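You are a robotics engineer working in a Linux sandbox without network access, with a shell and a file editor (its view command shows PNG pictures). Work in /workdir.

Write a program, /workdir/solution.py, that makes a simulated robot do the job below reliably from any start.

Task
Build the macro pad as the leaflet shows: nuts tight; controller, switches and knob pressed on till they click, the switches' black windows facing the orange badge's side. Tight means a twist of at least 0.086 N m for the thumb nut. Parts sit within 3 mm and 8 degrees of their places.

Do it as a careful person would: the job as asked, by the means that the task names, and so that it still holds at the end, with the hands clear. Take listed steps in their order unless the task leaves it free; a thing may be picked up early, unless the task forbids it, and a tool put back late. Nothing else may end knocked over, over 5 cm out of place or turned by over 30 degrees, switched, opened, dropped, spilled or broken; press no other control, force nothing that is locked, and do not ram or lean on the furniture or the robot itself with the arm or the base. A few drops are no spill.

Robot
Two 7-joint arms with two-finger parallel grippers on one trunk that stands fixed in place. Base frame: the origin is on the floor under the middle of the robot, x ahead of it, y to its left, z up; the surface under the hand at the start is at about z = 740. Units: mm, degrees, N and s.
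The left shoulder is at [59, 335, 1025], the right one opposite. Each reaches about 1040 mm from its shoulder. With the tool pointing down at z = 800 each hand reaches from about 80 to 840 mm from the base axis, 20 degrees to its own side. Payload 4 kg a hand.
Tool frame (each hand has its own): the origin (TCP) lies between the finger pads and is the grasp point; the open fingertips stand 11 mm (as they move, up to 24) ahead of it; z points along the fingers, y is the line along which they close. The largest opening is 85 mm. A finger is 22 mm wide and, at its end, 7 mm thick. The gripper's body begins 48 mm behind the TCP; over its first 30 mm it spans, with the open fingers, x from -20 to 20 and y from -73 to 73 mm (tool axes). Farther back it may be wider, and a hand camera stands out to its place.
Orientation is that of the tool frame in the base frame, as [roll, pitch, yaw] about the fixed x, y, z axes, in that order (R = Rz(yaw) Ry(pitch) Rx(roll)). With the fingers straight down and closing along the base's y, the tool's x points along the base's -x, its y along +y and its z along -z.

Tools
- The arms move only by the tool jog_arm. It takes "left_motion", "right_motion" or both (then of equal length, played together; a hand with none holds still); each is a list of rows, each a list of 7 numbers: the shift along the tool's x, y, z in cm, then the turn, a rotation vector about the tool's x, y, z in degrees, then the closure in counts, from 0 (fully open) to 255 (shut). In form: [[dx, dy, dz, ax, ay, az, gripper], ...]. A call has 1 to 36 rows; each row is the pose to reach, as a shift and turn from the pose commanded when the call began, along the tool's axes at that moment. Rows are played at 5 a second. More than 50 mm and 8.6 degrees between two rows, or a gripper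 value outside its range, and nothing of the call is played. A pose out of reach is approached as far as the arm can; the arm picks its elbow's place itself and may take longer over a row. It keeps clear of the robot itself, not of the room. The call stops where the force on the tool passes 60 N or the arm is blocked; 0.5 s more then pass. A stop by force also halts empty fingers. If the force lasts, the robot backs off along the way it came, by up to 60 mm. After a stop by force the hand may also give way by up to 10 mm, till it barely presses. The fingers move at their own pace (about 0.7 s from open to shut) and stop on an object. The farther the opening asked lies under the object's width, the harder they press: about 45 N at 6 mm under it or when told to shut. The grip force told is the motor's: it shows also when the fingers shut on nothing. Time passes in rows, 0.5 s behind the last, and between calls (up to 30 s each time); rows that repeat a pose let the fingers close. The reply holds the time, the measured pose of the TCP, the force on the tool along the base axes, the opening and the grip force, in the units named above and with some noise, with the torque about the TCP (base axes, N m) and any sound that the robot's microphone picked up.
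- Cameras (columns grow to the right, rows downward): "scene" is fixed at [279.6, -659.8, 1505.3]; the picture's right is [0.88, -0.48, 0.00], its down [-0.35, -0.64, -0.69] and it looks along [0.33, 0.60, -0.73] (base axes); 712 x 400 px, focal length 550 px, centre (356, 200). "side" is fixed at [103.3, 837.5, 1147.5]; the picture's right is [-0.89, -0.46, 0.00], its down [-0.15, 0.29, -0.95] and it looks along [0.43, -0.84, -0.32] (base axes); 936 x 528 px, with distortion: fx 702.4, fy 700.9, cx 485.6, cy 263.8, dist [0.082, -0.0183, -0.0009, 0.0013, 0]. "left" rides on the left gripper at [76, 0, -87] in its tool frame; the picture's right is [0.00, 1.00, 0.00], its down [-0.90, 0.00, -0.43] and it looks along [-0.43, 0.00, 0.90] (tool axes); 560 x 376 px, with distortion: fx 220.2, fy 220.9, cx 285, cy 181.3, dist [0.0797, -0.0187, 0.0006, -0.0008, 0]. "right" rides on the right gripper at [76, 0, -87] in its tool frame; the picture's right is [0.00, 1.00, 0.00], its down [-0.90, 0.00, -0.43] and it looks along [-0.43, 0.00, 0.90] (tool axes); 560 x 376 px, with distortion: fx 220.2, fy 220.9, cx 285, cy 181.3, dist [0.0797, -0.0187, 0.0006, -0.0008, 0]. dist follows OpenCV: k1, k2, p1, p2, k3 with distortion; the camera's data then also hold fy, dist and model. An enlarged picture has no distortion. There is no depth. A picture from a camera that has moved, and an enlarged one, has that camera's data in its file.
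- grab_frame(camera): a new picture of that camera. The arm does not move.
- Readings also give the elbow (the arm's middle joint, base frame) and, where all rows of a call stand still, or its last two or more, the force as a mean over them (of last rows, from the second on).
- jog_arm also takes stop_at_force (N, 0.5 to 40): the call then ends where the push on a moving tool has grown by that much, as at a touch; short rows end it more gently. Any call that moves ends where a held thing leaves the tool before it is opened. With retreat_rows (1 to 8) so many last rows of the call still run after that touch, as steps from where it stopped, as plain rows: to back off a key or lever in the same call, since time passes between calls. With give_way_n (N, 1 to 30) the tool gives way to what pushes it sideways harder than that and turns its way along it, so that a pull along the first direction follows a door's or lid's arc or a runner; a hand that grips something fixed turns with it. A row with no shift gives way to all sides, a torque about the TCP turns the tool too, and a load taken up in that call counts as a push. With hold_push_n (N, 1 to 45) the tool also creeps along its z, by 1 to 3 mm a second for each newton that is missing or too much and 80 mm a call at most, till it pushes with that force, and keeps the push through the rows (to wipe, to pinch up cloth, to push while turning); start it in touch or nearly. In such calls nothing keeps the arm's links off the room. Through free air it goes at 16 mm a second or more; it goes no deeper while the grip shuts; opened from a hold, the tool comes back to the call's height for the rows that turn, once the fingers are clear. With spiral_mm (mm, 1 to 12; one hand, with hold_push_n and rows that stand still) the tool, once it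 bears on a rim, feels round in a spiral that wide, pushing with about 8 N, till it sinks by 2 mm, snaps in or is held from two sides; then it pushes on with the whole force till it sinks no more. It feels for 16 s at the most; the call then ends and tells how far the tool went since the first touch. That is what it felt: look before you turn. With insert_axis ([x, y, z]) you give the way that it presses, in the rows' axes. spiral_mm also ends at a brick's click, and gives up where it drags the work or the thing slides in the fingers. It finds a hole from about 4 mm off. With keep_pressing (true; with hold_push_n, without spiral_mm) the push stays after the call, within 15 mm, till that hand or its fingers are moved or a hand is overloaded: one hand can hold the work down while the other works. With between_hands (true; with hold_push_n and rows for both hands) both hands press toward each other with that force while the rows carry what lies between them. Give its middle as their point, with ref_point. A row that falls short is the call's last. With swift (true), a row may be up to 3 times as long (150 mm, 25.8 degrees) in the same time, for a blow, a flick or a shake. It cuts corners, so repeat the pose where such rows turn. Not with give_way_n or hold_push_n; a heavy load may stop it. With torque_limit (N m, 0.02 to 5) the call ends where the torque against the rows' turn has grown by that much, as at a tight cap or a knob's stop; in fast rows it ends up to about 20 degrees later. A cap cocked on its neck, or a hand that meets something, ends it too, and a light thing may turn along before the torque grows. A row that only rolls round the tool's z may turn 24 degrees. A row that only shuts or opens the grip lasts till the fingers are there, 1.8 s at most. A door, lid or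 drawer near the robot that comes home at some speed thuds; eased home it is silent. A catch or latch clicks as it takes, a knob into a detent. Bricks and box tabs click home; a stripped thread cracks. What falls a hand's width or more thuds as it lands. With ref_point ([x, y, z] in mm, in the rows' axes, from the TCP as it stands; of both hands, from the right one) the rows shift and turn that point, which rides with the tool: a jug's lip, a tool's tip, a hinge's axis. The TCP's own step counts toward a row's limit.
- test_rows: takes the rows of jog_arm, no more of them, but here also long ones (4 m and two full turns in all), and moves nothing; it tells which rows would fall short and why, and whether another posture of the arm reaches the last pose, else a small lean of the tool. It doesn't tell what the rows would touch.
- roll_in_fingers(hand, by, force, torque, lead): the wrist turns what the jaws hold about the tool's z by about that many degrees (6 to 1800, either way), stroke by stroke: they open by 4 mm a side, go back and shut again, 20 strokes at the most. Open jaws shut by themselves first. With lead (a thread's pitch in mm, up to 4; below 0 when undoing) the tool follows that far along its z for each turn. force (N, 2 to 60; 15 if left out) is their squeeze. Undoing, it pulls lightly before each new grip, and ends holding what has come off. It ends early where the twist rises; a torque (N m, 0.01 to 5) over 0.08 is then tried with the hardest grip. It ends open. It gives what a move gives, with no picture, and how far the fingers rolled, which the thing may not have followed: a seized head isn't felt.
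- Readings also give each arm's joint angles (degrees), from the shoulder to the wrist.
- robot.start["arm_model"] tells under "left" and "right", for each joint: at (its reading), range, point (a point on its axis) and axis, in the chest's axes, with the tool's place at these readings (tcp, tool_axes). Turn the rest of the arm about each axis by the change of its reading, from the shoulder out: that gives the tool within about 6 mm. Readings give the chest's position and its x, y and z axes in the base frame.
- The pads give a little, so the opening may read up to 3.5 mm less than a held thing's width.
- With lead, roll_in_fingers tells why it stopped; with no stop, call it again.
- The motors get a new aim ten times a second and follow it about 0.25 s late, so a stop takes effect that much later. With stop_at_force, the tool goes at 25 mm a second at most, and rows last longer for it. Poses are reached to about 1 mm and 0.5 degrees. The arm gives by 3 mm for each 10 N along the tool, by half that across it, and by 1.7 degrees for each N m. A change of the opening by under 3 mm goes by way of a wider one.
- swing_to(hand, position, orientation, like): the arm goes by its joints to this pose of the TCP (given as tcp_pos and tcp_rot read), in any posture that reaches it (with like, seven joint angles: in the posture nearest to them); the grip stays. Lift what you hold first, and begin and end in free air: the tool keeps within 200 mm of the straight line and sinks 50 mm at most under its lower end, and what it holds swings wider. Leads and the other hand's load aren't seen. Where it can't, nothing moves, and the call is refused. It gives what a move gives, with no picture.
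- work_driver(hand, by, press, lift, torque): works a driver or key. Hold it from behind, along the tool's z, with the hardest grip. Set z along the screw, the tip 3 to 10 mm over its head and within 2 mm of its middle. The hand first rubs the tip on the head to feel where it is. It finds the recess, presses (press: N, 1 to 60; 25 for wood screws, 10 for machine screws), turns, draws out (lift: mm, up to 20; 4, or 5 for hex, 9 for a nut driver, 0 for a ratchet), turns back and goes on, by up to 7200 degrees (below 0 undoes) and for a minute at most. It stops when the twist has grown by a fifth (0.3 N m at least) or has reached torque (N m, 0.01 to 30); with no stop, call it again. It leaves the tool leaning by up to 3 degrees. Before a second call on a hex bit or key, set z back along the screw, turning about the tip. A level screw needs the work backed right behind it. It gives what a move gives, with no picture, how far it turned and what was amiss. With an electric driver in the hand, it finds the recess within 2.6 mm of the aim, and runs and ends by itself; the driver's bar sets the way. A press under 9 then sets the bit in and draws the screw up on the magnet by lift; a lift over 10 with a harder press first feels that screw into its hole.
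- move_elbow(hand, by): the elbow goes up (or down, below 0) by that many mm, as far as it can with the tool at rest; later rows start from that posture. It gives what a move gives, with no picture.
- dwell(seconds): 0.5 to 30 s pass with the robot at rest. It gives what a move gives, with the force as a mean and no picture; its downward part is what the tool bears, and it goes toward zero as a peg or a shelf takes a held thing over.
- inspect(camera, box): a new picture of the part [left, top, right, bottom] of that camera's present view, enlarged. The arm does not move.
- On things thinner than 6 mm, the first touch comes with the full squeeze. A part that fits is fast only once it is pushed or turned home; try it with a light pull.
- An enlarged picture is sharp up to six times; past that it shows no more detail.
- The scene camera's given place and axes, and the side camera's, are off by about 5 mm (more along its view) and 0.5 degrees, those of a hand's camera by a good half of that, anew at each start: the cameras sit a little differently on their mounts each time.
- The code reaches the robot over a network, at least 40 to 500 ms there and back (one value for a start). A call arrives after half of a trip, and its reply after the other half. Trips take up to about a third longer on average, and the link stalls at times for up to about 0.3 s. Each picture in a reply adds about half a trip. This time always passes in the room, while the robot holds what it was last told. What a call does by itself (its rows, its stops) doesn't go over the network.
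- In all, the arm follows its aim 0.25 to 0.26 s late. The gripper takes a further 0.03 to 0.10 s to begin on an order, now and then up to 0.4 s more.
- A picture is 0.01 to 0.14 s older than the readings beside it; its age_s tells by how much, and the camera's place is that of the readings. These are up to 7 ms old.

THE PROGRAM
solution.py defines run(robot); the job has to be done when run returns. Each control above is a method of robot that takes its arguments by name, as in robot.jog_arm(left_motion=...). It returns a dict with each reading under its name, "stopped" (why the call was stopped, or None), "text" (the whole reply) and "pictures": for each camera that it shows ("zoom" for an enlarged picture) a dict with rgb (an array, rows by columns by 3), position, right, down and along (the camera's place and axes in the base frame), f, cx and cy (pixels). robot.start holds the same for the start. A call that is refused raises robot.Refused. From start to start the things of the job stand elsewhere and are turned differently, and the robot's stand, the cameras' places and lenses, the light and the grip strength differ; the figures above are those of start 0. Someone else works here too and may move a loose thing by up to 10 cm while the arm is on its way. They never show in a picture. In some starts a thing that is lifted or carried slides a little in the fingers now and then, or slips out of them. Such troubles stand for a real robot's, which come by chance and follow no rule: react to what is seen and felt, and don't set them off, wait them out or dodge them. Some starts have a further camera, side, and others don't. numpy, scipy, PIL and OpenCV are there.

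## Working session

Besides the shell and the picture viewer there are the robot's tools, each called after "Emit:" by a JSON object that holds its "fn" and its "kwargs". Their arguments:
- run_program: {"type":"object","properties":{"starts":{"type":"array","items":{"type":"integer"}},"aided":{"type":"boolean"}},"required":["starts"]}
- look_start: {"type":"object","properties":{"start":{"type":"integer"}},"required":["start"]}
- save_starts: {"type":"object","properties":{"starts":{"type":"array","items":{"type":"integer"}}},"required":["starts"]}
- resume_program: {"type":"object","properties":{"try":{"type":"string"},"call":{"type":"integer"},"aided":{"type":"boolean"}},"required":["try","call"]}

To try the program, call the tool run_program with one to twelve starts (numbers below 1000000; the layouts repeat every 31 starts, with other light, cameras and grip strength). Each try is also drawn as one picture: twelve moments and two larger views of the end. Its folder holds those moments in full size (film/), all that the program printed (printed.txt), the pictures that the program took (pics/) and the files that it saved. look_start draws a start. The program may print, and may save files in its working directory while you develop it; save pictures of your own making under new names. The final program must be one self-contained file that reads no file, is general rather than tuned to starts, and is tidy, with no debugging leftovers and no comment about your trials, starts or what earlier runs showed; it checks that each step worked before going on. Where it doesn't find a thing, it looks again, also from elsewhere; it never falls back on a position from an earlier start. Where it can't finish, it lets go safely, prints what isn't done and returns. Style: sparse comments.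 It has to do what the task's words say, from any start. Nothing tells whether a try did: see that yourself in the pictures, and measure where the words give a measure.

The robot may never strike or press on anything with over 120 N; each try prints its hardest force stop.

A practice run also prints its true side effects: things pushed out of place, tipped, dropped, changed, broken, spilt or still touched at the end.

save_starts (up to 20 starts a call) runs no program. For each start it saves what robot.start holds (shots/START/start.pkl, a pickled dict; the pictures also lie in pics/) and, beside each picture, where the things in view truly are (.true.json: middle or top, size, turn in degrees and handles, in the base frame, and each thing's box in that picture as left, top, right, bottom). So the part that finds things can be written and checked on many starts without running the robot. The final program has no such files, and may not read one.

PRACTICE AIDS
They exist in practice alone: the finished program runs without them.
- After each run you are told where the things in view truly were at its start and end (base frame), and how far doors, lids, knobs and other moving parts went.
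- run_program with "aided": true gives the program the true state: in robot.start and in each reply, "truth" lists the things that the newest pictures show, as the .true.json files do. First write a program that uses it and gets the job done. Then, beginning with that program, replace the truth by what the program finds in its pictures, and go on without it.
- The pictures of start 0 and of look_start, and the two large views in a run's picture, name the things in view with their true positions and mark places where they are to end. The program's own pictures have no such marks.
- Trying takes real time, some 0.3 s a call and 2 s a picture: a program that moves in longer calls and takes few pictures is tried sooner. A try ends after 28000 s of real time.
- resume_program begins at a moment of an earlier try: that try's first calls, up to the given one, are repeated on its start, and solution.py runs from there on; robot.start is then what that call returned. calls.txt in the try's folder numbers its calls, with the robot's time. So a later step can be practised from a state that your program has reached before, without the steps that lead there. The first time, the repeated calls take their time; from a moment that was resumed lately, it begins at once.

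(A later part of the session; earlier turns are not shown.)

```bash
cd /workdir && cat src/b_fit.py src/c_parts.py
```

```text
# ---------------------------------------------------------------- shapes, and fitting them to pictures

AIR, PAINT, DARK, BRIGHT, HIDDEN, PIT, FACE = range(7)
BY_COLOUR, BY_LIGHT, BY_ANY = range(3)
HALF_LENGTH, HALF_WIDTH = 92.0, 28.0
HUES = {"yellow": (24, 6), "lemon": (26, 4.5), "brass": (22, 7), "green": (66, 11), "red": (-2, 7),
        "orange": (11, 5), "board": (72, 10), "blue": (109, 6)}


def paint_map(view, colour):
    """How surely each pixel shows that colour, from 0 to 1."""
    if colour not in view.cache:
        rgb = blur(view.rgb.astype(np.float32), 0.6)
        hue = cv2.cvtColor(rgb, cv2.COLOR_RGB2HSV)[..., 0] / 2
        top = rgb.max(2)
        vivid = (top - rgb.min(2)) / (top + 12)
        middle, width = HUES[colour]
        least = 0.36 if colour == "blue" else 0.22
        paint = np.clip((vivid - least) / 0.16, 0, 1) * np.clip(2 - np.abs(wrap(hue - middle, 180)) / width, 0, 1)
        view.cache[colour] = (np.maximum(paint, glare_map(view)) if colour == "brass" else paint).astype(np.float32)
    return view.cache[colour]


def pixels_per_mm(view):
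    return view.f[0] / max(view.pos[2] - 750, 90)


def ground_map(view):
    """The light of the surface round each pixel, without the small things on it."""
    if "ground" not in view.cache:
        light = light_map(view)
        scale = 0.5 / pixels_per_mm(view)
        small = cv2.resize(np.clip(light * 45, 0, 255).astype(np.uint8), None, fx=scale, fy=scale, interpolation=cv2.INTER_AREA)
        view.cache["ground"] = cv2.resize(cv2.medianBlur(small, 23).astype(np.float32) / 45, light.shape[::-1])
    return view.cache["ground"]


def glare_map(view):
    """Small things that shine so brightly that they have lost their colour."""
    light = light_map(view)
    side = 2 * int(10 * pixels_per_mm(view)) + 1
    wide = cv2.morphologyEx(light, cv2.MORPH_OPEN, np.ones((side, side), np.uint8))
    return np.clip((light - np.maximum(wide, ground_map(view)) - 0.13) / 0.12, 0, 1) * np.clip((view.rgb[..., 0] - 205.0) / 25, 0, 1)


def light_map(view):
    if "light" not in view.cache:
        view.cache["light"] = np.log(blur(view.rgb.astype(np.float32).mean(2), 0.6) + 12)
    return view.cache["light"]


def edge_map(view):
    if "edge" not in view.cache:
        scale = pixels_per_mm(view)
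        rgb = np.log(blur(view.rgb.astype(np.float32), 0.8 * scale) + 12)
        edge = np.hypot(cv2.Sobel(rgb, -1, 1, 0), cv2.Sobel(rgb, -1, 0, 1)).max(2) * scale / 8
        view.cache["edge"] = cv2.dilate(edge, disc(int(0.7 * scale + 0.5)))
    return view.cache["edge"]


def dark_mask(view):
    light = light_map(view)
    return np.minimum(ground_map(view), np.median(light) + 0.1) - light > 0.6


def layers(view, colour):
    key = ("layers", colour)
    if key not in view.cache:
        paint = paint_map(view, colour) if colour else np.zeros_like(light_map(view))
        view.cache[key] = np.dstack([paint, light_map(view), np.sqrt(view.rgb.astype(np.float32).max(2))])
    return view.cache[key]


def box(x, y, z):
    x, y = ((-a, a) if np.isscalar(a) else a for a in (x, y))
    return np.array([[a, b, c] for a in x for b in y for c in z], float)


def tapered(*levels, cut=0.0):
    """Rectangles (half x, half y, z) above one another, with their corners cut."""
    return np.array([[sx * (x - a), sy * (y - cut + a), z] for x, y, z in levels
                     for sx in (-1, 1) for sy in (-1, 1) for a in {0.0, cut}])


def drum(*levels, at=(0, 0), sides=24):
    t = np.arange(sides) * 2 * np.pi / sides
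    return np.array([[at[0] + r * math.cos(a), at[1] + r * math.sin(a), z] for r, z in levels for a in t])


def dot(radius, z, shade):
    return drum((radius, z - 0.01), (radius, z + 0.01), sides=24 if radius > 4 else 12), shade


class Solid:
    """A convex body."""

    def __init__(self, corners, shade):
        self.corners, self.shade = corners, shade
        hull = ConvexHull(corners)
        self.planes, face = np.unique(hull.equations.round(4) + 0.0, axis=0, return_inverse=True)
        face = face.ravel()
        self.edges = [(corners[np.delete(hull.simplices[i], k)], face[i], face[j])
                      for i, around in enumerate(hull.neighbors) for k, j in enumerate(around) if i < j and face[i] != face[j]]

    def entry(self, eye, rays):
        """Where rays from the eye enter, in lengths of the ray; inf for a miss."""
        slope = rays @ self.planes[:, :3].T
        t = -(self.planes[:, :3] @ eye + self.planes[:, 3]) / np.where(np.abs(slope) < 1e-9, 1e-9, slope)
        enter, leave = np.where(slope < 0, t, 0).max(1), np.where(slope >= 0, t, np.inf).min(1)
        return np.where(enter < leave, enter, np.inf)


class Shape:
    """A small part, made of convex bodies; folds is how many turns about its z look nearly alike."""

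    def __init__(self, name, colour, folds, hold, *solids):
        self.name, self.colour, self.folds, self.hold = name, colour, folds, hold
        self.round = folds > 4
        self.solids = [Solid(*s) for s in solids]
        self.corners = np.vstack([s.corners for s in self.solids])
        self.middle = (self.corners.min(0) + self.corners.max(0)) / 2
        self.radius = float(np.linalg.norm(self.corners - self.middle, axis=1).max())
        marks = []
        for solid in self.solids:
            for (a, b), i, j in solid.edges:
                n = int(round(norm(b - a) / 1.3))
                marks += [[a + (b - a) * (k + 0.5) / n, unit(b - a), solid.planes[i, :3], solid.planes[j, :3]] for k in range(n)]
        self.marks = np.array(marks)

    def cast(self, eye, points):
        t = np.array([s.entry(eye, points - eye) for s in self.solids])
        return np.where(np.isinf(t.min(0)), AIR, np.array([s.shade for s in self.solids])[t.argmin(0)]), t.min(0)

    def outline(self, eye):
        """Visible edge points, the way across each toward its weaker side, and what tells the sides apart."""
        at, along, n1, n2 = self.marks.transpose(1, 0, 2)
        sight = unit(at - eye)
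        keep = (((sight * n1).sum(1) < 0) | ((sight * n2).sum(1) < 0)) & (np.abs((sight * along).sum(1)) < 0.93)
        at, across = at[keep], unit(np.cross(sight[keep], along[keep]))
        shade, t = self.cast(eye, np.vstack([at - 0.04 * across, at + 0.04 * across, at - 0.45 * across, at + 0.45 * across]))
        (a, b, far_a, far_b), t = shade.reshape(4, -1), t.reshape(4, -1)
        keep = (a != b) & (a == far_a) & (b == far_b) & (a != HIDDEN) & (b != HIDDEN) & (np.abs(t[:2].min(0) - 1) * norm(eye) < 0.5)
        rank = np.array([1, 3, 0, 2, 0, 0, 3])
        across = across * np.where(rank[a] > rank[b], 1, -1)[:, None]
        painted = np.where((a == PIT) | (b == PIT), 0, (rank[a] == 3).astype(int) + (rank[b] == 3))
        return at[keep], across[keep], np.array([BY_LIGHT, BY_COLOUR, BY_ANY])[painted[keep]]


class Flat:
    """Edges on level faces. Each mark: a point, the way out across the edge, its cue and the height of the wall below it."""

    def __init__(self, marks, colour=None):
        self.marks, self.colour = np.array(marks), colour
        self.middle = vec(0, 0, np.median(self.marks[:, 2]))

    def outline(self, eye):
        at, out = self.marks[:, :3], np.c_[self.marks[:, 3:5], np.zeros(len(self.marks))]
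        sight = unit(at - eye)
        keep = (-(sight * out).sum(1) * self.marks[:, 6] < 0.12) & (sight[:, 2] < -0.3)
        across = unit(np.cross(sight, np.cross(EZ, out)))
        across *= np.sign((across * out).sum(1))[:, None]
        return at[keep], across[keep], self.marks[keep, 5].astype(int)


def ring(x, y, r, sides=16):
    return [(vec(x, y) + r * n, n) for n in drum((1, 0), sides=sides)[:, :2]]


def border(x, y, half_x, half_y, corner):
    sides = ((vec(1, 0), half_y, half_x), (vec(-1, 0), half_y, half_x), (vec(0, 1), half_x, half_y), (vec(0, -1), half_x, half_y))
    return [(vec(x, y) + n * out + n[::-1] * s, n) for n, half, out in sides
            for s in np.linspace(corner - half, half - corner, int((half - corner) / 1.5) + 1)]


def spots(places, z, radius, sides=16):
    """Marks for round spots that are brighter than their surroundings."""
    return [(*p, z, *n, BY_LIGHT, 0) for x, y in places for p, n in ring(x, y, radius, sides)]


class Sheet(Flat):
    """A plate. Each handle: where the fingertips go, the way they close, and the width and top of what they meet."""

    def __init__(self, name, colour, seat, thick, cue, windows=(), holes=(), prints=(), handles=(), bevel=0.0):
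        marks = [(*p, thick, *n, cue, thick) for p, n in border(0, 0, HALF_LENGTH - bevel, HALF_WIDTH - bevel, 6 - bevel)]
        for x, y, w, h in windows:
            marks += [(*p, thick, *-n, cue, thick) for p, n in border(x, y, w / 2, h / 2, 1)]
        for x, y in holes:
            marks += [(*p, thick, *-n, BY_LIGHT if prints else cue, thick) for p, n in ring(x, y, 2.4)]
        super().__init__(marks + list(prints), colour)
        self.name, self.seat, self.thick = name, seat, thick
        self.hollow = max([(w / 2, h / 2) for x, y, w, h in windows if w > 50], default=(0, 0))
        self.corners = box(HALF_LENGTH, HALF_WIDTH, (0, thick))
        self.solids = [Solid(self.corners, HIDDEN)]
        across = (0, 12, -12, 22, -22) if thick > 8 else (0, 12, -12, 30, -30, 52, -52, 66, -66)
        self.handles = [(vec(x, 0, max(0.65 * thick - 4.4, -3.3)), 0, 2 * HALF_WIDTH, thick) for x in across] + list(handles)


def beyond(pose, points):
    """How far points lie outside the outline of a plate at this pose."""
    local = np.abs(pose.inv()(points))
    return np.maximum(local[..., 0] - HALF_LENGTH, local[..., 1] - HALF_WIDTH)


def finger_solids(opening):
    tip, gap = tip_ahead(opening), opening / 2 - 0.8
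    return [Solid(corners * vec(1, s, 1), HIDDEN) for s in (-1, 1)
            for corners in (box(12, (gap, gap + 9), (-22, tip + 1)), box(19, (gap - 3, gap + 32), (-60, tip - 36)))
            ] + [Solid(box(21, 60, (-90, -44)), HIDDEN)]


def unblocked(view, points, blockers=()):
    free = view.margin(view.project(points)) > 4
    if view.tool is not None:
        if "fingers" not in view.cache:
            view.cache["fingers"] = finger_solids(view.opening)
        blockers = [*blockers, (view.tool, view.cache["fingers"])]
    for pose, solids in blockers:
        back = pose.inv()
        eye = back(view.pos)
        rays = back(points) - eye
        for solid in solids:
            free &= solid.entry(eye, rays) > 1
    return free


def edge_gaps(shape, pose, view, reach, blockers=()):
    """For each visible edge point: how far off the picture shows the edge, and how clearly."""
    at, across, cue = shape.outline(pose.inv()(view.pos))
    at, across = pose(at), across @ pose.R.T
    keep = unblocked(view, at, blockers)
    at, across, cue = at[keep], across[keep], cue[keep]
    if not len(at):
        return at, across, np.zeros(0), np.zeros(0)
    pixel = norm(pose(shape.middle) - view.pos) / view.f[0]
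    step = max(0.5 * pixel, reach / 14)
    span = max(1, int(round(1.3 * pixel / step)))
    n = int(math.ceil(max(reach, 1.5 * pixel) / step)) + span + 1
    s = np.arange(-n, n + 1) * step
    profile = view.sample(at[:, None] + across[:, None] * s[:, None], layers(view, shape.colour))[0]
    drop = profile[:, :-2 * span] - profile[:, 2 * span:]
    s = s[span:-span]
    cue = cue[:, None]
    shift = np.abs(drop[..., 2])
    clear = np.where(cue == BY_COLOUR, drop[..., 0] / 0.35, np.where(cue == BY_LIGHT, drop[..., 1], np.abs(drop[..., 1])) / 0.16)
    clear = np.maximum(clear, 0)
    sharp = np.where(cue == BY_COLOUR, np.minimum(clear, 1) * (0.5 + shift + 0.3 * clear), np.sqrt(clear * (shift + 0.02)))
    best = (sharp / (sharp + 2.0) * np.exp(-0.5 * (s / (1.2 * s[-1])) ** 2))[:, 1:-1].argmax(1) + 1
    rows = np.arange(len(at))
    low, mid, high = (sharp[rows, best + k] for k in (-1, 0, 1))
    gap = s[best] + step * np.clip(0.5 * (high - low) / np.maximum(2 * mid - low - high, 1e-6), -1, 1)
    return at, across, gap, np.minimum(clear[rows, best], 1)


def refine(shape, pose, views, reaches=(2.0, 1.2, 0.7, 0.5, 0.4), prior=None, blockers=()):
    """Fits the pose to the pictures. The prior is a pose and its doubts: three in mm, three in degrees, in its own axes."""
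    score = 0.0
    for reach in reaches:
        found = [edge_gaps(shape, pose, view, reach, blockers) for view in views]
        at, across, gap, clear = (np.concatenate(part) for part in zip(*found))
        if len(at) < 10:
            return pose, 0.0
        pixel = np.concatenate([np.full(len(f[0]), norm(pose.p - v.pos) / v.f[0]) for f, v in zip(found, views)])
        pivot = pose(shape.middle)
        J = np.c_[across, np.cross(at - pivot, across) * math.pi / 180]
        H0, g0 = np.diag(1 / vec(4, 4, 4, 15, 15, 15) ** 2), np.zeros(6)
        if prior is not None:
            A = np.kron(np.eye(2), prior[0].R.T) / np.asarray(prior[1], float)[:, None]
            H0 = H0 + A.T @ A
            g0 = A.T @ A @ np.r_[prior[0](shape.middle) - pivot, rotvec(prior[0].R @ pose.R.T)]
        x = np.zeros(6)
        for scale in (reach, reach / 2, reach / 4, reach / 4):
            w = clear / (1 + ((gap - J @ x) / np.maximum(scale, 0.6 * pixel)) ** 2) ** 2 / (0.25 + pixel) ** 2
            x = np.linalg.solve(J.T @ (J * w[:, None]) + H0, J.T @ (w * gap) + g0)
        R = turn(x[3:]) @ pose.R
        pose = Pose(pivot + x[:3] - R @ shape.middle, R)
        score = float(np.mean(clear * np.exp(-0.5 * ((gap - J @ x) / (0.12 + 0.7 * pixel)) ** 2)))
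    return pose, score


class Patch:
    """The surroundings of a point as one camera sees them, for comparing with drawn shapes."""

    def __init__(self, view, point, colour, half, step, blockers=()):
        self.view, self.point, self.step = view, point, step
        self.n = int(half / step)
        self.sight = unit(point - view.pos)
        u = unit(np.cross(view.axes[1], self.sight))
        self.axes = np.array([u, np.cross(self.sight, u)])
        s = np.arange(-self.n, self.n + 1) * step
        self.grid = point + s[None, :, None] * self.axes[0] + s[:, None, None] * self.axes[1]
        seen = view.sample(self.grid, layers(view, colour))[0]
        self.free = unblocked(view, self.grid.reshape(-1, 3), blockers).reshape(self.grid.shape[:2])
        self.paint, light = seen[..., 0], seen[..., 1]
        rim = np.hypot(*np.meshgrid(s, s)) > 0.75 * half
        around = light[rim & self.free & (self.paint < 0.3)]
        ground = np.percentile(around, 35) if len(around) else light.max()
        self.dark = np.clip((ground - light - 0.12) / np.clip(0.45 * (ground - 3.5), 0.18, 0.5), 0, 1) * (1 - self.paint)
        self.bright = np.clip((light - ground + 0.1) / 0.3, 0, 1)
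        pit = np.clip((cv2.morphologyEx(light, cv2.MORPH_CLOSE, disc(int(3.6 / step))) - light - 0.1) / 0.25, 0, 1)
        self.gain = {PAINT: 2 * self.paint - 1, FACE: 2 * self.paint - 1, PIT: 7 * pit - 2,
                     DARK: 1.5 * self.dark - 0.8 - 0.7 * self.paint, BRIGHT: 2 * self.bright - 0.7}
        self.gain = {k: (g * self.free).astype(np.float32) for k, g in self.gain.items()}

    def draw(self, shape, pose, n):
        image = np.zeros((2 * n + 1, 2 * n + 1), np.uint8)
        eye = pose.inv()(self.view.pos)
        distance = norm(self.point - self.view.pos)
        order = sorted(shape.solids, key=lambda s: -abs(s.corners[:, 2].mean() - eye[2]))
        for solid in order:
            d = pose(solid.corners) - self.view.pos
            uv = d @ self.axes.T * (distance / (d @ self.sight))[:, None] / self.step + n
            cv2.fillConvexPoly(image, cv2.convexHull((uv * 16).astype(np.int32)), solid.shade, shift=4)
        return image

    def fit(self, shape, R):
        """How well the shape, turned by R, fits with its middle at each place of the patch."""
        n = min(int(shape.radius / self.step), self.n - 1)
        image = self.draw(shape, Pose(self.point - R @ shape.middle, R), n)
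        fit = sum(cv2.matchTemplate(self.gain[k], (image == k).astype(np.float32), cv2.TM_CCORR) for k in self.gain if (image == k).any())
        return fit * self.step ** 2

    def best(self, shape, R):
        fit = self.fit(shape, R)
        row, col = np.unravel_index(fit.argmax(), fit.shape)
        return float(fit[row, col]), self.point + (vec(col, row) - len(fit) // 2) * self.step @ self.axes

    def best_of(self, shape, R, points):
        fit, d = self.fit(shape, R), points - self.view.pos
        uv = d @ self.axes.T * (norm(self.point - self.view.pos) / (d @ self.sight))[:, None] / self.step + len(fit) // 2
        fit = cv2.remap(cv2.dilate(fit, disc(1)), *uv.T[..., None].astype(np.float32), cv2.INTER_LINEAR, borderValue=-200).ravel()
        return float(fit.max()), points[fit.argmax()]


def agreement(shape, pose, view, blockers=()):
    """From 1, where the picture shows the shape's colours and no more of them, down to 0."""
    patch = Patch(view, pose(shape.middle), shape.colour, shape.radius + 5, 0.4, blockers)
    back = pose.inv()
    shade = shape.cast(back(view.pos), back(patch.grid.reshape(-1, 3)))[0].reshape(patch.free.shape)
    inside = np.isin(shade, (PAINT, DARK, BRIGHT, FACE)) & patch.free
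    halo = grow(shade != AIR, 4) & ~grow(shade != AIR, 1) & patch.free
    right = np.choose(shade, [0, patch.paint, np.maximum(patch.dark, 0.4 - patch.paint), patch.bright, 0, 0, patch.paint])
    return float((right[inside].sum() - patch.paint[halo].sum()) / max(inside.sum(), 100))


def attitudes(shape, upright):
    """Orientations to try, about 15 degrees apart."""
    tilts = (15, 30, 50, 72, 90, 110, 125, 140, 160, 180) if shape.folds > 1 else (25, 90, 180)
    for tilt in (0,) if upright else tilts:
        flat = tilt in (0, 180)
        for heading in (0,) if flat else range(0, 360, 15 if shape.folds > 1 else 30):
            for spin in range(0, 360 // shape.folds, 12 if flat else 45):
                yield rz(heading) @ turn([tilt, 0, 0]) @ rz(spin)


def variants(shape, pose):
    """Poses that look much alike."""
    if shape.folds == 4:
        turns = [rz(90 * k) for k in range(4)]
    else:
        turns = [np.eye(3), turn([180, 0, 0]) if shape.round else rz(180)]
    return [pose @ Pose(shape.middle - R @ shape.middle, R) for R in turns]


def merit(shape, pose, views, blockers=()):
    edges = []
    for view in views:
        _, _, gap, clear = edge_gaps(shape, pose, view, 0.5, blockers)
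        edges += list(clear * np.exp(-0.5 * (gap / 0.3) ** 2))
    sharp = 0.5 + (sum(edges) - 0.5 * len(edges)) / (0.6 * len(edges) + 30 * len(views))
    return 0.5 * sharp + 0.5 * float(np.mean([agreement(shape, pose, view, blockers) for view in views]))


def recognise(shape, point, views, table, upright):
    """The pose of such a part near the point, from a view from above and a slanted one, and its merit."""
    above, aslant = (Patch(view, point, shape.colour, shape.radius + more, 0.6) for view, more in zip(views, (8, 20)))
    tried = []
    for R in attitudes(shape, upright):
        first, middle = above.best(shape, R)
        heights = table + ((shape.middle - shape.corners) @ R[2]).max() + np.arange(-1.5, 36, 0.7)
        ray = middle - views[0].pos
        second, middle = aslant.best_of(shape, R, views[0].pos + ray * ((heights - views[0].pos[2]) / ray[2])[:, None])
        tried.append((first + second, Pose(middle - R @ shape.middle, R)))
    starts = []
    for _, pose in sorted(tried, key=lambda t: -t[0]):
        if len(starts) < 5 and all(angle(pose.R[:, 2], other.R[:, 2]) > 22 for other in starts):
            starts.append(pose)

    def polish(poses, reaches):
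        poses = [refine(shape, pose, views, reaches, (pose, (9, 9, 9, 0.5, 0.5, 30)) if upright else None)[0] for pose in poses]
        sunk = [max(table - 1.5 - pose(shape.corners)[:, 2].min(), 0) for pose in poses]
        return sorted(((merit(shape, pose, views) - 0.03 * depth, pose) for pose, depth in zip(poses, sunk)), key=lambda t: -t[0])

    rough = polish(starts, (2.0, 1.5, 1.0, 0.6))
    score, pose = polish([alike for _, pose in rough[:2] for alike in variants(shape, pose) if not upright or alike.tilt < 90], (1.5, 1.0, 0.6, 0.4))[0]
    return pose, score


def identify(shapes, point, views, table):
    """Ranks the shapes by how well each explains the thing at the point: (merit, shape, pose)."""
    best = {}
    for upright in (True, False):
        for shape in shapes:
            pose, score = recognise(shape, point, views, table, upright)
            score += 0.04 * upright
            if shape not in best or score > best[shape][0]:
                best[shape] = score, shape, pose
            if score > (0.905 if upright else 0.8):
                return sorted(best.values(), key=lambda t: -t[0])
    return sorted(best.values(), key=lambda t: -t[0])


# ---------------------------------------------------------------- the kit, in the frame of the steel base

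STUDS = [(-82, 19), (-82, -19), (82, 15), (82, -15)]
STUD_TOP = 28.0
RACK = 12.0
DECK = 21.6
KEYS = [((col - 2) * 19.05, row * 9.525) for row in (1, -1) for col in range(5)]
GREEN_KEYS = [KEYS[5], KEYS[4]]
WINDOWS = [(-61, 6.8, 21.4, 36.4), (61, 0, 14.6, 14.6)]
STUD_TIPS = spots(STUDS, STUD_TOP, 1.08)
SOCKETS = spots([(-61.1 + x, 5.8 + 2.54 * (k - 5.5)) for x in (-7.62, 7.62) for k in range(12)], 25.1, 0.5, 4)

LEDS = [(*p, 1.6, *n, BY_LIGHT, 0) for x, y in KEYS for p, n in border(x, y - 5.08, 2.05, 1.2, 0.45)]

BASE = Sheet("steel base", None, 0.0, 9.5, BY_ANY, prints=STUD_TIPS, bevel=0.6)
PLATES = [
    Sheet("bottom frame", "orange", 10.0, 5.0, BY_COLOUR, [(0, 0, 142, 40)], STUDS,
          handles=[(vec(x, 0, -1.0), 90, 21.0, 5.0) for x in (-81.5, 81.5)]),
    Sheet("circuit board", "board", 15.0, 1.6, BY_COLOUR, (), STUDS, spots(STUDS, 1.6, 4.1) + LEDS,
          handles=[(vec(-61.1, 5.8, 3.5), 90, 17.8, 10.1)]),
    Sheet("spacer frame", None, 16.6, 3.5, BY_LIGHT, [(0, 0, 96, 39)] + WINDOWS, STUDS,
          handles=[(vec(-81.85, 5, -1.8), 90, 20.3, 3.5)]),
    Sheet("switch plate", "blue", 20.1, 1.5, BY_COLOUR, [(x, y, 14.4, 14.4) for x, y in KEYS] + WINDOWS, STUDS,
          handles=[(vec(-81.85, 5, -3.5), 90, 20.3, 1.5)]),
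]

# For mounting: where the fingertips go, the turn of their closing line, the width there, the part's top, the height above
# its seat at which it hovers, and that at which a stop means a miss. For moving it about: its waist and the widths there.
Hold = namedtuple("Hold", "tips closing width top hover rim waist spans")


def switch_shape(colour):
    """The origin is under the flange; the window is on the -y side."""
    return Shape(
        f"{colour} switch", colour, 4, Hold((0, 0, 3.7), 0, 10.6, 6.2, 9.0, 2.8, (0, 0, 0.4), (15.4, 15.4)),
        (box(7.8, 7.8, (0, 0.8)), DARK),
        (tapered((7.3, 7.3, 0.8), (5.8, 4.9, 6.2), cut=0.6), PAINT),
        (tapered((6.95, 6.95, 0), (6.95, 6.95, -2.1), (6.1, 6.1, -5.2), cut=0.3), DARK),
        (drum((1.95, -5.2), (1.95, -7.0), (1.2, -8.25), sides=8), DARK),
        (box(2.9, (-6.5, -5.0), (1.8, 5.2)), DARK),
        (tapered((2.0, 2.0, 6.2), (2.0, 2.0, 9.8), cut=1.35), PAINT))


YELLOW, GREEN = switch_shape("yellow"), switch_shape("green")
NUT = Shape(
    "thumb nut", "brass", 360, Hold((0, 0, 5.5), 0, 15.6, 10.5, 9.0, 5.0, (0, 0, 7.5), (15.6, 15.6)),
    (drum((7.9, 3.0), (7.9, 10.5)), PAINT), (drum((4.8, 0), (4.8, 3.0)), PAINT),
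    dot(7.9, 10.5, FACE), dot(2.15, 10.53, PIT), dot(4.8, 0, FACE), dot(2.15, -0.03, PIT))
KNOB = Shape(
    "knob", "red", 360, Hold((0, 0, 7.0), 0, 17.7, 16.0, 12.5, 7.0, (0, 0, 9.0), (17.7, 17.7)),
    (drum((8.8, 0), (8.8, 15.3), (8.55, 16.0)), PAINT), dot(3.1, 0, PIT))
CONTROLLER = Shape(
    "controller", None, 1, Hold((0, -6.7, 5.0), 90, 18.1, 7.8, 6.5, 2.9, (0, 0, 7.0), (18.1, 33.5)),
    (box(9, 16.5, (6.2, 7.8)), DARK),
    *[(box((s * 6.35, s * 8.9), (-16.1, 14.3), (3.9, 6.2)), DARK) for s in (-1, 1)],
    *[(box((s * 7.2, s * 8.05), (-15.2, 13.6), (0, 3.9)), HIDDEN) for s in (-1, 1)],
    (box(4.45, (10, 17.4), (7.8, 11)), HIDDEN),
    *[(box(half, span, (7.8, 7.84)), BRIGHT) for half, span in ((2.4, (1.6, 6.4)), (2.8, (-6.3, 0.8)), (4.8, (-9.1, -6.8)), (4, (-11.6, -9.1)))])
SHAPES = [NUT, CONTROLLER, GREEN, YELLOW, KNOB]

# A place on the pad for a part, with the marks that show where exactly it is.
Slot = namedtuple("Slot", "name shape pose marks")
SLOTS = [Slot(f"thumb nut {k + 1}", NUT, Pose((*STUDS[n], DECK)), Flat(spots([STUDS[n]], STUD_TOP, 1.08))) for k, n in enumerate((0, 3, 1, 2))]
SLOTS.append(Slot("controller", CONTROLLER, Pose((-61.2, 6.7, 21.5)), Flat(SOCKETS)))
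SLOTS += [Slot(f"green switch {k + 1}", GREEN, Pose((*key, DECK)), None) for k, key in enumerate(GREEN_KEYS)]
SLOTS += [Slot(f"yellow switch {k + 1}", YELLOW, Pose((*key, DECK)), None) for k, key in enumerate(key for key in KEYS if key not in GREEN_KEYS)]
SLOTS.append(Slot("knob", KNOB, Pose((61, 0, 25.2)), Flat(spots([(61, 0)], 34.8, 1.6))))
```

```bash
cd /workdir && cat src/d_chart.py src/e_grips.py
```

```text
# ---------------------------------------------------------------- what lies where

TABLE_TINT = vec(0.955, 1.012, 1.033)


def white_gains(views):
    tint = np.median([np.median(view.rgb.reshape(-1, 3), 0) for view in views], 0)
    return np.clip(TABLE_TINT / (tint / tint.mean()), 0.85, 1.18)


def components(mask):
    n, label, stats, middles = cv2.connectedComponentsWithStats(mask.astype(np.uint8), connectivity=4)
    return label, [(k, stats[k], middles[k]) for k in range(1, n)]


class Sighting:
    """A small thing in a picture, with the odds of its being each kind of part."""

    def __init__(self, point, odds, quality, leeway=16):
        self.point, self.odds, self.quality, self.leeway = point, odds, quality, leeway


def ramp(value, low, high):
    return float(np.clip((value - low) / (high - low), 0, 1))


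def bore_contrast(view, point):
    """How much the surroundings of the point look like an even bright ring round a dark hole."""
    grid = level_grid(point, point[2], 0.6, 45)
    light, paint = view.sample(grid, light_map(view))[0], view.sample(grid, paint_map(view, "brass"))[0]
    r = np.linalg.norm(level_grid((0, 0), 0, 0.6, 25), axis=2)
    hole, ring = ((mask / mask.sum()).astype(np.float32) for mask in (r < 1.4, (r > 3.4) & (r < 6.6)))
    mean = cv2.filter2D(light, -1, ring)
    spread = np.sqrt(np.maximum(cv2.filter2D(light * light, -1, ring) - mean * mean, 0))
    contrast = (mean - cv2.filter2D(light, -1, hole)) / (spread + 0.04) * cv2.filter2D(paint, -1, ring)
    return float(contrast[12:-12, 12:-12].max())


def spot_things(view, table):
    scale = pixels_per_mm(view)
    masks = {colour: paint_map(view, colour) > 0.5 for colour in ("brass", "green", "red")}
    masks["yellow"] = masks["brass"] & (paint_map(view, "lemon") > 0.5)
    masks["dark"] = dark_mask(view)
    r = np.linalg.norm(level_grid((0, 0), 0, 0.8, 55), axis=2)
    found = []
    for colour in ("brass", "green", "red", "dark"):
        gap, thin = (int(mm * scale + 0.5) for mm in ((5.0, 4.5) if colour == "dark" else (1.0, 2.3)))
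        label, parts = components(grow(shrink(grow(masks[colour], gap), gap + thin), thin))
        for k, (left, top, wide, high, count), middle in parts:
            point = view.on_level(middle, table + 10)
            pixel = (point - view.pos) @ view.axes[2] / view.f[0]
            if not 30 < count * pixel ** 2 < 1100 or max(wide, high) * pixel > 52 or view.margin(np.array([[left, top], [left + wide, top + high]])).min() < 3:
                continue
            if not unblocked(view, point + drum((7, 0), sides=6)).all():
                continue
            seen = {name: view.sample(level_grid(point, point[2], 0.8, 55), mask.astype(np.uint8))[0] for name, mask in masks.items()}
            area = {name: mask[r < 13].sum() * 0.64 for name, mask in seen.items()}
            alone = {name: 1 - 0.9 * ramp(mask[(r > 16) & (r < 21)].mean(), 0.03, 0.3) for name, mask in seen.items()}
            short, long = sorted(np.multiply(cv2.minAreaRect(np.argwhere(label == k))[1], pixel))
            odds = {}
            if colour == "brass":
                odds[NUT] = (0.15 * ramp(area["brass"], 60, 140) + 0.85 * ramp(bore_contrast(view, point), 2.5, 6)) * alone["brass"]
            if colour == "red":
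                odds[KNOB] = ramp(area["red"], 30, 220) * alone["red"]
            if colour == "dark":
                odds[CONTROLLER] = 0.1 + 0.9 * ramp(long, 22, 30) * ramp(short, 11, 15) * (1 - ramp(area["yellow"] + area["green"], 40, 90))
            for shape in (YELLOW, GREEN):
                fill = 0.75 * ramp(area[shape.colour], 5, 130) + 0.25 * ramp(area["dark"], 20, 160) * (colour == "dark" or area[shape.colour] > 5)
                odds[shape] = fill * alone[shape.colour] * (1 - 0.8 * max(odds.get(NUT, 0), odds.get(CONTROLLER, 0)))
            slant = norm((point - view.pos)[:2]) / (view.pos[2] - table)
            twin = next((s for s in found if norm(point - s.point) < 11), None)
            if twin:
                twin.odds = {**odds, **twin.odds}
            else:
                found.append(Sighting(point, odds, min(view.margin(middle) * pixel, 22) / 20 - slant))
    return found


class Chart:
    """The table from above, pieced together from the hand cameras' pictures."""
    STEP = 2.0
    LAYERS = ("edge", "paper", "orange", "board", "blue")

    def __init__(self, table, views):
        self.table = table
        self.grid = level_grid((600, 0), table + 8, self.STEP, 401, 621)
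        self.quality = np.full(self.grid.shape[:2], -np.inf)
        self.layer = {name: np.zeros(self.grid.shape[:2], np.float32) for name in self.LAYERS}
        self.views, self.sightings = list(views), []
        for view in views:
            self.paste(view)
        self.cards = self.find_cards()
        self.find_bare()
        for seen in sorted((s for view in views for s in spot_things(view, table)), key=lambda s: -s.quality):
            if self.card_height(seen.point) <= 0 and all(norm(seen.point - s.point) > 15 for s in self.sightings):
                self.sightings.append(seen)

    def cell(self, points):
        index = np.round((np.asarray(points)[..., :2] - self.grid[0, 0, :2]) / self.STEP).astype(int)
        return tuple(np.moveaxis(np.clip(index, 0, vec(*self.quality.shape).astype(int) - 1), -1, 0))

    def paste(self, view):
        rgb = np.log(blur(view.rgb.astype(np.float32), 0.8 * pixels_per_mm(view)) + 12)
        warm = rgb[..., 0] - rgb[..., 2] - math.log(TABLE_TINT[0] / TABLE_TINT[2])
        paper = (warm > 0.045) & (rgb.max(2) - rgb.min(2) < 0.2) & (rgb.mean(2) > np.median(rgb) - 0.25)
        maps = [edge_map(view), paper.astype(np.float32)] + [paint_map(view, c) for c in self.LAYERS[2:]]
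        away = self.grid - view.pos
        uv = view.project(self.grid)
        inside = view.margin(uv)
        quality = np.minimum(inside, 30) / 100 - np.hypot(away[..., 0], away[..., 1]) / -away[..., 2]
        better = (inside > 4) & (away @ view.axes[2] > 0) & (quality > self.quality)
        better[better] = unblocked(view, self.grid[better])
        self.quality[better] = quality[better]
        for name, image in zip(self.LAYERS, maps):
            self.layer[name][better] = image[tuple(np.round(uv[better]).astype(int).T[::-1])]

    def find_bare(self):
        label, parts = components((self.layer["edge"] < 0.02) & np.isfinite(self.quality))
        bare = label == max(parts, key=lambda part: part[1][4])[0]
        specks, parts = components(~bare)
        bare |= np.isin(specks, [k for k, stats, _ in parts if stats[4] < 25])
        self.room = cv2.distanceTransform((bare & (self.card_height(self.grid) <= 0)).astype(np.uint8), cv2.DIST_L2, 5) * self.STEP

    def find_cards(self):
        """For each y, the x at which a card that leans away from the robot stands on the table."""
        label, parts = components(shrink(grow(self.layer["paper"] > 0.5, 1), 1))
        front = np.full(label.shape[1], 2000.0)
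        for k, (left, top, wide, high, count), _ in parts:
            if self.grid[top + high - 1, 0, 0] > 900 and count > 600:
                edge = self.grid[(label == k).argmax(0)[left:left + wide], 0, 0]
                front[left:left + wide] = np.minimum(front[left:left + wide], np.maximum(edge, np.percentile(edge, 30) - 15) + 2)
        return front

    def card_height(self, points, margin=0):
        front = cv2.erode(self.cards[None], np.ones((1, 1 + margin), np.uint8))[0]
        return (np.asarray(points)[..., 0] + margin - front[self.cell(points)[1]]) * 1.9

    def forget(self, point, radius=13):
        self.sightings = [s for s in self.sightings if norm((s.point - point)[:2]) > radius]

    def occupy(self, pose):
        self.room = np.minimum(self.room, np.maximum(beyond(pose, self.grid), 0))

    def sheet_guesses(self, sheet, count):
        """Places and turns at which the chart looks most like this plate."""
        if sheet is BASE:
            picture = np.clip(self.layer["edge"] / 0.05, 0, 1)
        else:
            picture = self.layer[sheet.colour or "paper"]
        x, y, _ = np.moveaxis(level_grid((0, 0), 0, self.STEP, 107), -1, 0)
        best, best_yaw = np.full(picture.shape, -1.0, np.float32), np.zeros(picture.shape)
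        for yaw in range(0, 180, 4):
            c, s = math.cos(math.radians(yaw)), math.sin(math.radians(yaw))
            u, v = np.abs(c * x + s * y), np.abs(c * y - s * x)
            out = np.maximum(u - HALF_LENGTH, v - HALF_WIDTH)
            if sheet is BASE:
                plus, minus = np.abs(out - 1) < 3, ((out < -6) & (u < 72)) | ((out > 9) & (out < 13))
            else:
                window = (u < sheet.hollow[0] - 3) & (v < sheet.hollow[1] - 3)
                plus, minus = (out < 0) & ~window, window | ((out > 3) & (out < 9))
            fit = cv2.filter2D(picture, -1, (plus / plus.sum() - minus / minus.sum()).astype(np.float32), borderType=cv2.BORDER_CONSTANT)
            best_yaw[fit > best] = yaw
            best = np.maximum(best, fit)
        best[self.card_height(self.grid) > 0] = -1
        guesses = []
        while len(guesses) < count and best.max() > 0.15:
            at = np.unravel_index(best.argmax(), best.shape)
            guesses.append((float(best[at]), Pose(self.grid[at], rz(best_yaw[at]))))
            best[np.linalg.norm(self.grid - self.grid[at], axis=2) < 30] = -1
        return guesses

    def find_sheet(self, sheet, besides=()):
        """The plate's pose as far as the chart's pictures tell it, or None."""
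        found = []
        for likeness, guess in self.sheet_guesses(sheet, 6 if sheet is BASE else 3):
            if any(norm((guess.p - other.p)[:2]) < 25 for other in besides):
                continue
            views = [view for view in self.views if (view.margin(view.project(guess(box(70, 15, (0,))))) > 0).sum() >= 2]
            guess = guess.at_height(self.table + (0 if sheet is BASE else 8))
            doubt = (9, 9, 2, 1, 1, 9) if sheet is BASE else (9, 9, 6, 4, 4, 9)
            for start in (guess, flipped(guess)) if views else ():
                pose, score = refine(sheet, start, views, (8, 5, 3, 2, 1.5), (start, doubt))
                found.append((score + likeness, score, pose))
        best = max(found, key=lambda f: f[0], default=None)
        note(sheet.name, "chart", best and (round(best[0] - best[1], 2), round(best[1], 2), best[2]))
        return best[2] if best and best[0] > 0.5 else None


class Clutter:
    """Rough heights of whatever lies round a part, from pictures taken from above."""

    def __init__(self, views, corners, table, half):
        self.table = table
        self.grid = level_grid(corners.mean(0), table + 9, 1.0, 2 * half + 1)
        self.height = np.zeros(self.grid.shape[:2])
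        self.vivid = np.zeros(self.grid.shape[:2], bool)
        nearest = np.full(self.height.shape, np.inf)
        for view in views:
            scale = pixels_per_mm(view)
            own = cv2.fillConvexPoly(np.zeros(view.rgb.shape[:2], np.uint8), cv2.convexHull(view.project(corners).astype(np.int32)), 1)
            vivid = np.max([paint_map(view, colour) for colour in ("brass", "green", "red")], 0) > 0.5
            vivid = grow(shrink(vivid, int(scale)), int(2 * scale))
            tall = vivid | grow(shrink(dark_mask(view), int(3 * scale)), int(3 * scale))
            image = np.dstack([np.where(tall, 16, 11 * np.clip((edge_map(view) - 0.035) / 0.04, 0, 1)), vivid])
            image[grow(own, int(2.6 * scale))] = 0
            seen, inside = view.sample(self.grid, image.astype(np.float32))
            away = np.where(inside > 2, np.linalg.norm((self.grid - view.pos)[..., :2], axis=2), np.inf)
            better = away < nearest
            nearest[better], self.height[better], self.vivid[better] = away[better], seen[better, 0], seen[better, 1] > 0.5

    def add_plate(self, pose, top):
        surface = pose.p[2] - self.table + top - (self.grid - pose.p)[..., :2] @ pose.R[:2, 2]
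        self.height = np.where(beyond(pose, self.grid) < 1, surface + 8 * self.vivid, self.height)

    def cost(self, points):
        """How deep these points sink into other things, on average."""
        index = np.clip(np.round(points[:, :2] - self.grid[0, 0, :2]).astype(int), 0, len(self.height) - 1)
        return float(np.clip(self.height[tuple(index.T)] + self.table - points[:, 2], 0, 6).mean())


# ---------------------------------------------------------------- ways to take hold

# A final grip is one from which the part can be mounted; point is the part's own point between the fingers.
# In a grounded one the fingertips rest on the table.
Grip = namedtuple("Grip", "cost tool point width final grounded", defaults=[False])
LEAN_RANGE = (-52, 38)
SPARE_OPENING = 8.5


def finger_points(opening):
    tip = tip_ahead(opening)
    return np.array([(x, s * (opening / 2 + y), tip - back) for back in (0, 6, 14) for y in (1, 4, 7.5)
                     for x in (-11, -5.5, 0, 5.5, 11) for s in (-1, 1)])


def body_points(opening):
    return np.vstack([box(19, opening / 2 + 31, (tip_ahead(opening) - 42, -55)), box(37, 37, (-85,)), box((70, 99), 15, (-85,)),
                      box((-58, -40), 30, (-85, -130)), box((60, 85), 45, (-145, -175)), drum((55, -190), (65, -300), sides=8)])


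def reach_down(R, point, width, floor):
    """The tool's pose with its fingertips at the point, held back to clear the floor, and by how much."""
    lowest = point[2] - 11 * abs(R[2, 0]) - (width / 2 + 7) * abs(R[2, 1])
    back = max(floor - lowest, 0) / max(-R[2, 2], 0.2)
    return Pose(point - R[:, 2] * (tip_ahead(width) + back), R), back


def righting_lean(up):
    """The lean of the tool that brings a direction, given in its axes, nearest to straight up; and the tilt that is left."""
    wanted = bearing((-up[2], -up[0]))
    lean = min(LEAN_RANGE + (float(np.clip(wanted, *LEAN_RANGE)),), key=lambda lean: abs(wrap(wanted - lean)))
    return lean, abs(wrap(wanted - lean))


def final_grips(shape, pose, floor):
    hold = shape.hold
    for way in range(0, 360, 15 if shape.round else 180) if pose.tilt < 42 else ():
        tool, back = reach_down(pose.R @ tool_down(hold.closing + way), pose(hold.tips), hold.width, floor + 0.5)
        if back < 0.8:
            yield Grip(0.0, tool, vec(*hold.tips), hold.width, True)


def moving_grips(shape, pose, floor):
    """Grips across a level axis, about which the part can be turned upright."""
    hold, up = shape.hold, pose.R[:, 2]
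    if not shape.round:
        axes = zip(pose.R.T, hold.spans)
    elif 12 < pose.tilt < 168:
        axes = [(unit(np.cross(up, EZ)), hold.width)]
    else:
        axes = [(rz(yaw)[0], hold.width) for yaw in range(0, 180, 30)]
    for (axis, width), sign, pitch, roll in product(axes, (1, -1), (-52, -42, -30, -20, -12, 0, 12, 20, 30, 38), (0, 9, -9, 18, -18)):
        y = sign * axis
        z = unit(y * y[2] - EZ)
        R = np.c_[np.cross(y, z), y, z] @ turn([roll, -pitch, 0])
        left = righting_lean(up @ R)[1]
        for bite in (2.5, -1.0) if pose.tilt < 12 else (2.5,):
            tool, back = reach_down(R, pose(hold.waist) + R[:, 2] * bite, width, floor + 1)
            if back < bite + 2.5:
                cost = 30 + 0.4 * abs(roll) + 0.04 * abs(pitch) + back - bite + np.interp(left, (0, 15, 40, 90, 180), (0, 4, 30, 40, 80))
                yield Grip(cost, tool, vec(*hold.waist), width, False)


def sheet_grips(sheet, pose, floor):
    """The fingertips are rounded: they hold an edge only if it comes well up their pads."""
    for (tips, closing, width, top), way, pitch, roll in product(sheet.handles, (0, 180), (0, 6, -6, 12, -12, 18, -18, 25, -25), (0, 4, -4, 8, -8)):
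        R = pose.R @ tool_down(closing + way) @ turn([roll, pitch, 0])
        deeper = width / 2 * abs(math.sin(math.radians(roll)))
        tool, back = reach_down(R, pose(tips) + R[:, 2] * deeper, width, floor)
        bite = top - tips[2] - back
        if bite + 11 * abs(math.tan(math.radians(pitch))) > 3:
            cost = abs(tips[0]) * (0.012 * sheet.thick + 0.06) + 0.25 * abs(pitch) + 1.5 * abs(roll) + 8 * max(3.4 - bite, 0)
            yield Grip(cost + 30, tool, tips, width, False, back > 0)
            if sheet is not BASE and not closing and not roll and abs(pitch) < 7 and abs(tips[0]) < 50:
                yield Grip(cost, tool, tips, width, True, back > 0)
    for way, x in product((0, 180), (0, 9, -9)) if sheet.thick < 4 and pose.p[2] < floor + 5 else ():
        R, point = pose.R @ tool_down(way, LEAN_RANGE[0]), vec(x, 0, 0)
        tool = Pose(pose(point).clip((-np.inf, -np.inf, floor)) - R @ vec(-11, 0, tip_ahead(2 * HALF_WIDTH)), R)
        yield from (Grip(cost + abs(x), tool, point, 2 * HALF_WIDTH, final, True) for cost, final in ((12, True), (42, False)))


def squeezed(held, point, is_round):
    """A part's pose in the tool once the fingers have centred it and turned it flat to their pads."""
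    if is_round:
        axis = unit(EY - held.R[:, 2] * held.R[1, 2])
    else:
        k = np.abs(held.R[1]).argmax()
        axis = held.R[:, k] * np.sign(held.R[1, k])
    R = swing(axis, EY) @ held.R
    return Pose(held(point) * vec(1, 0, 1) - R @ point, R)
```

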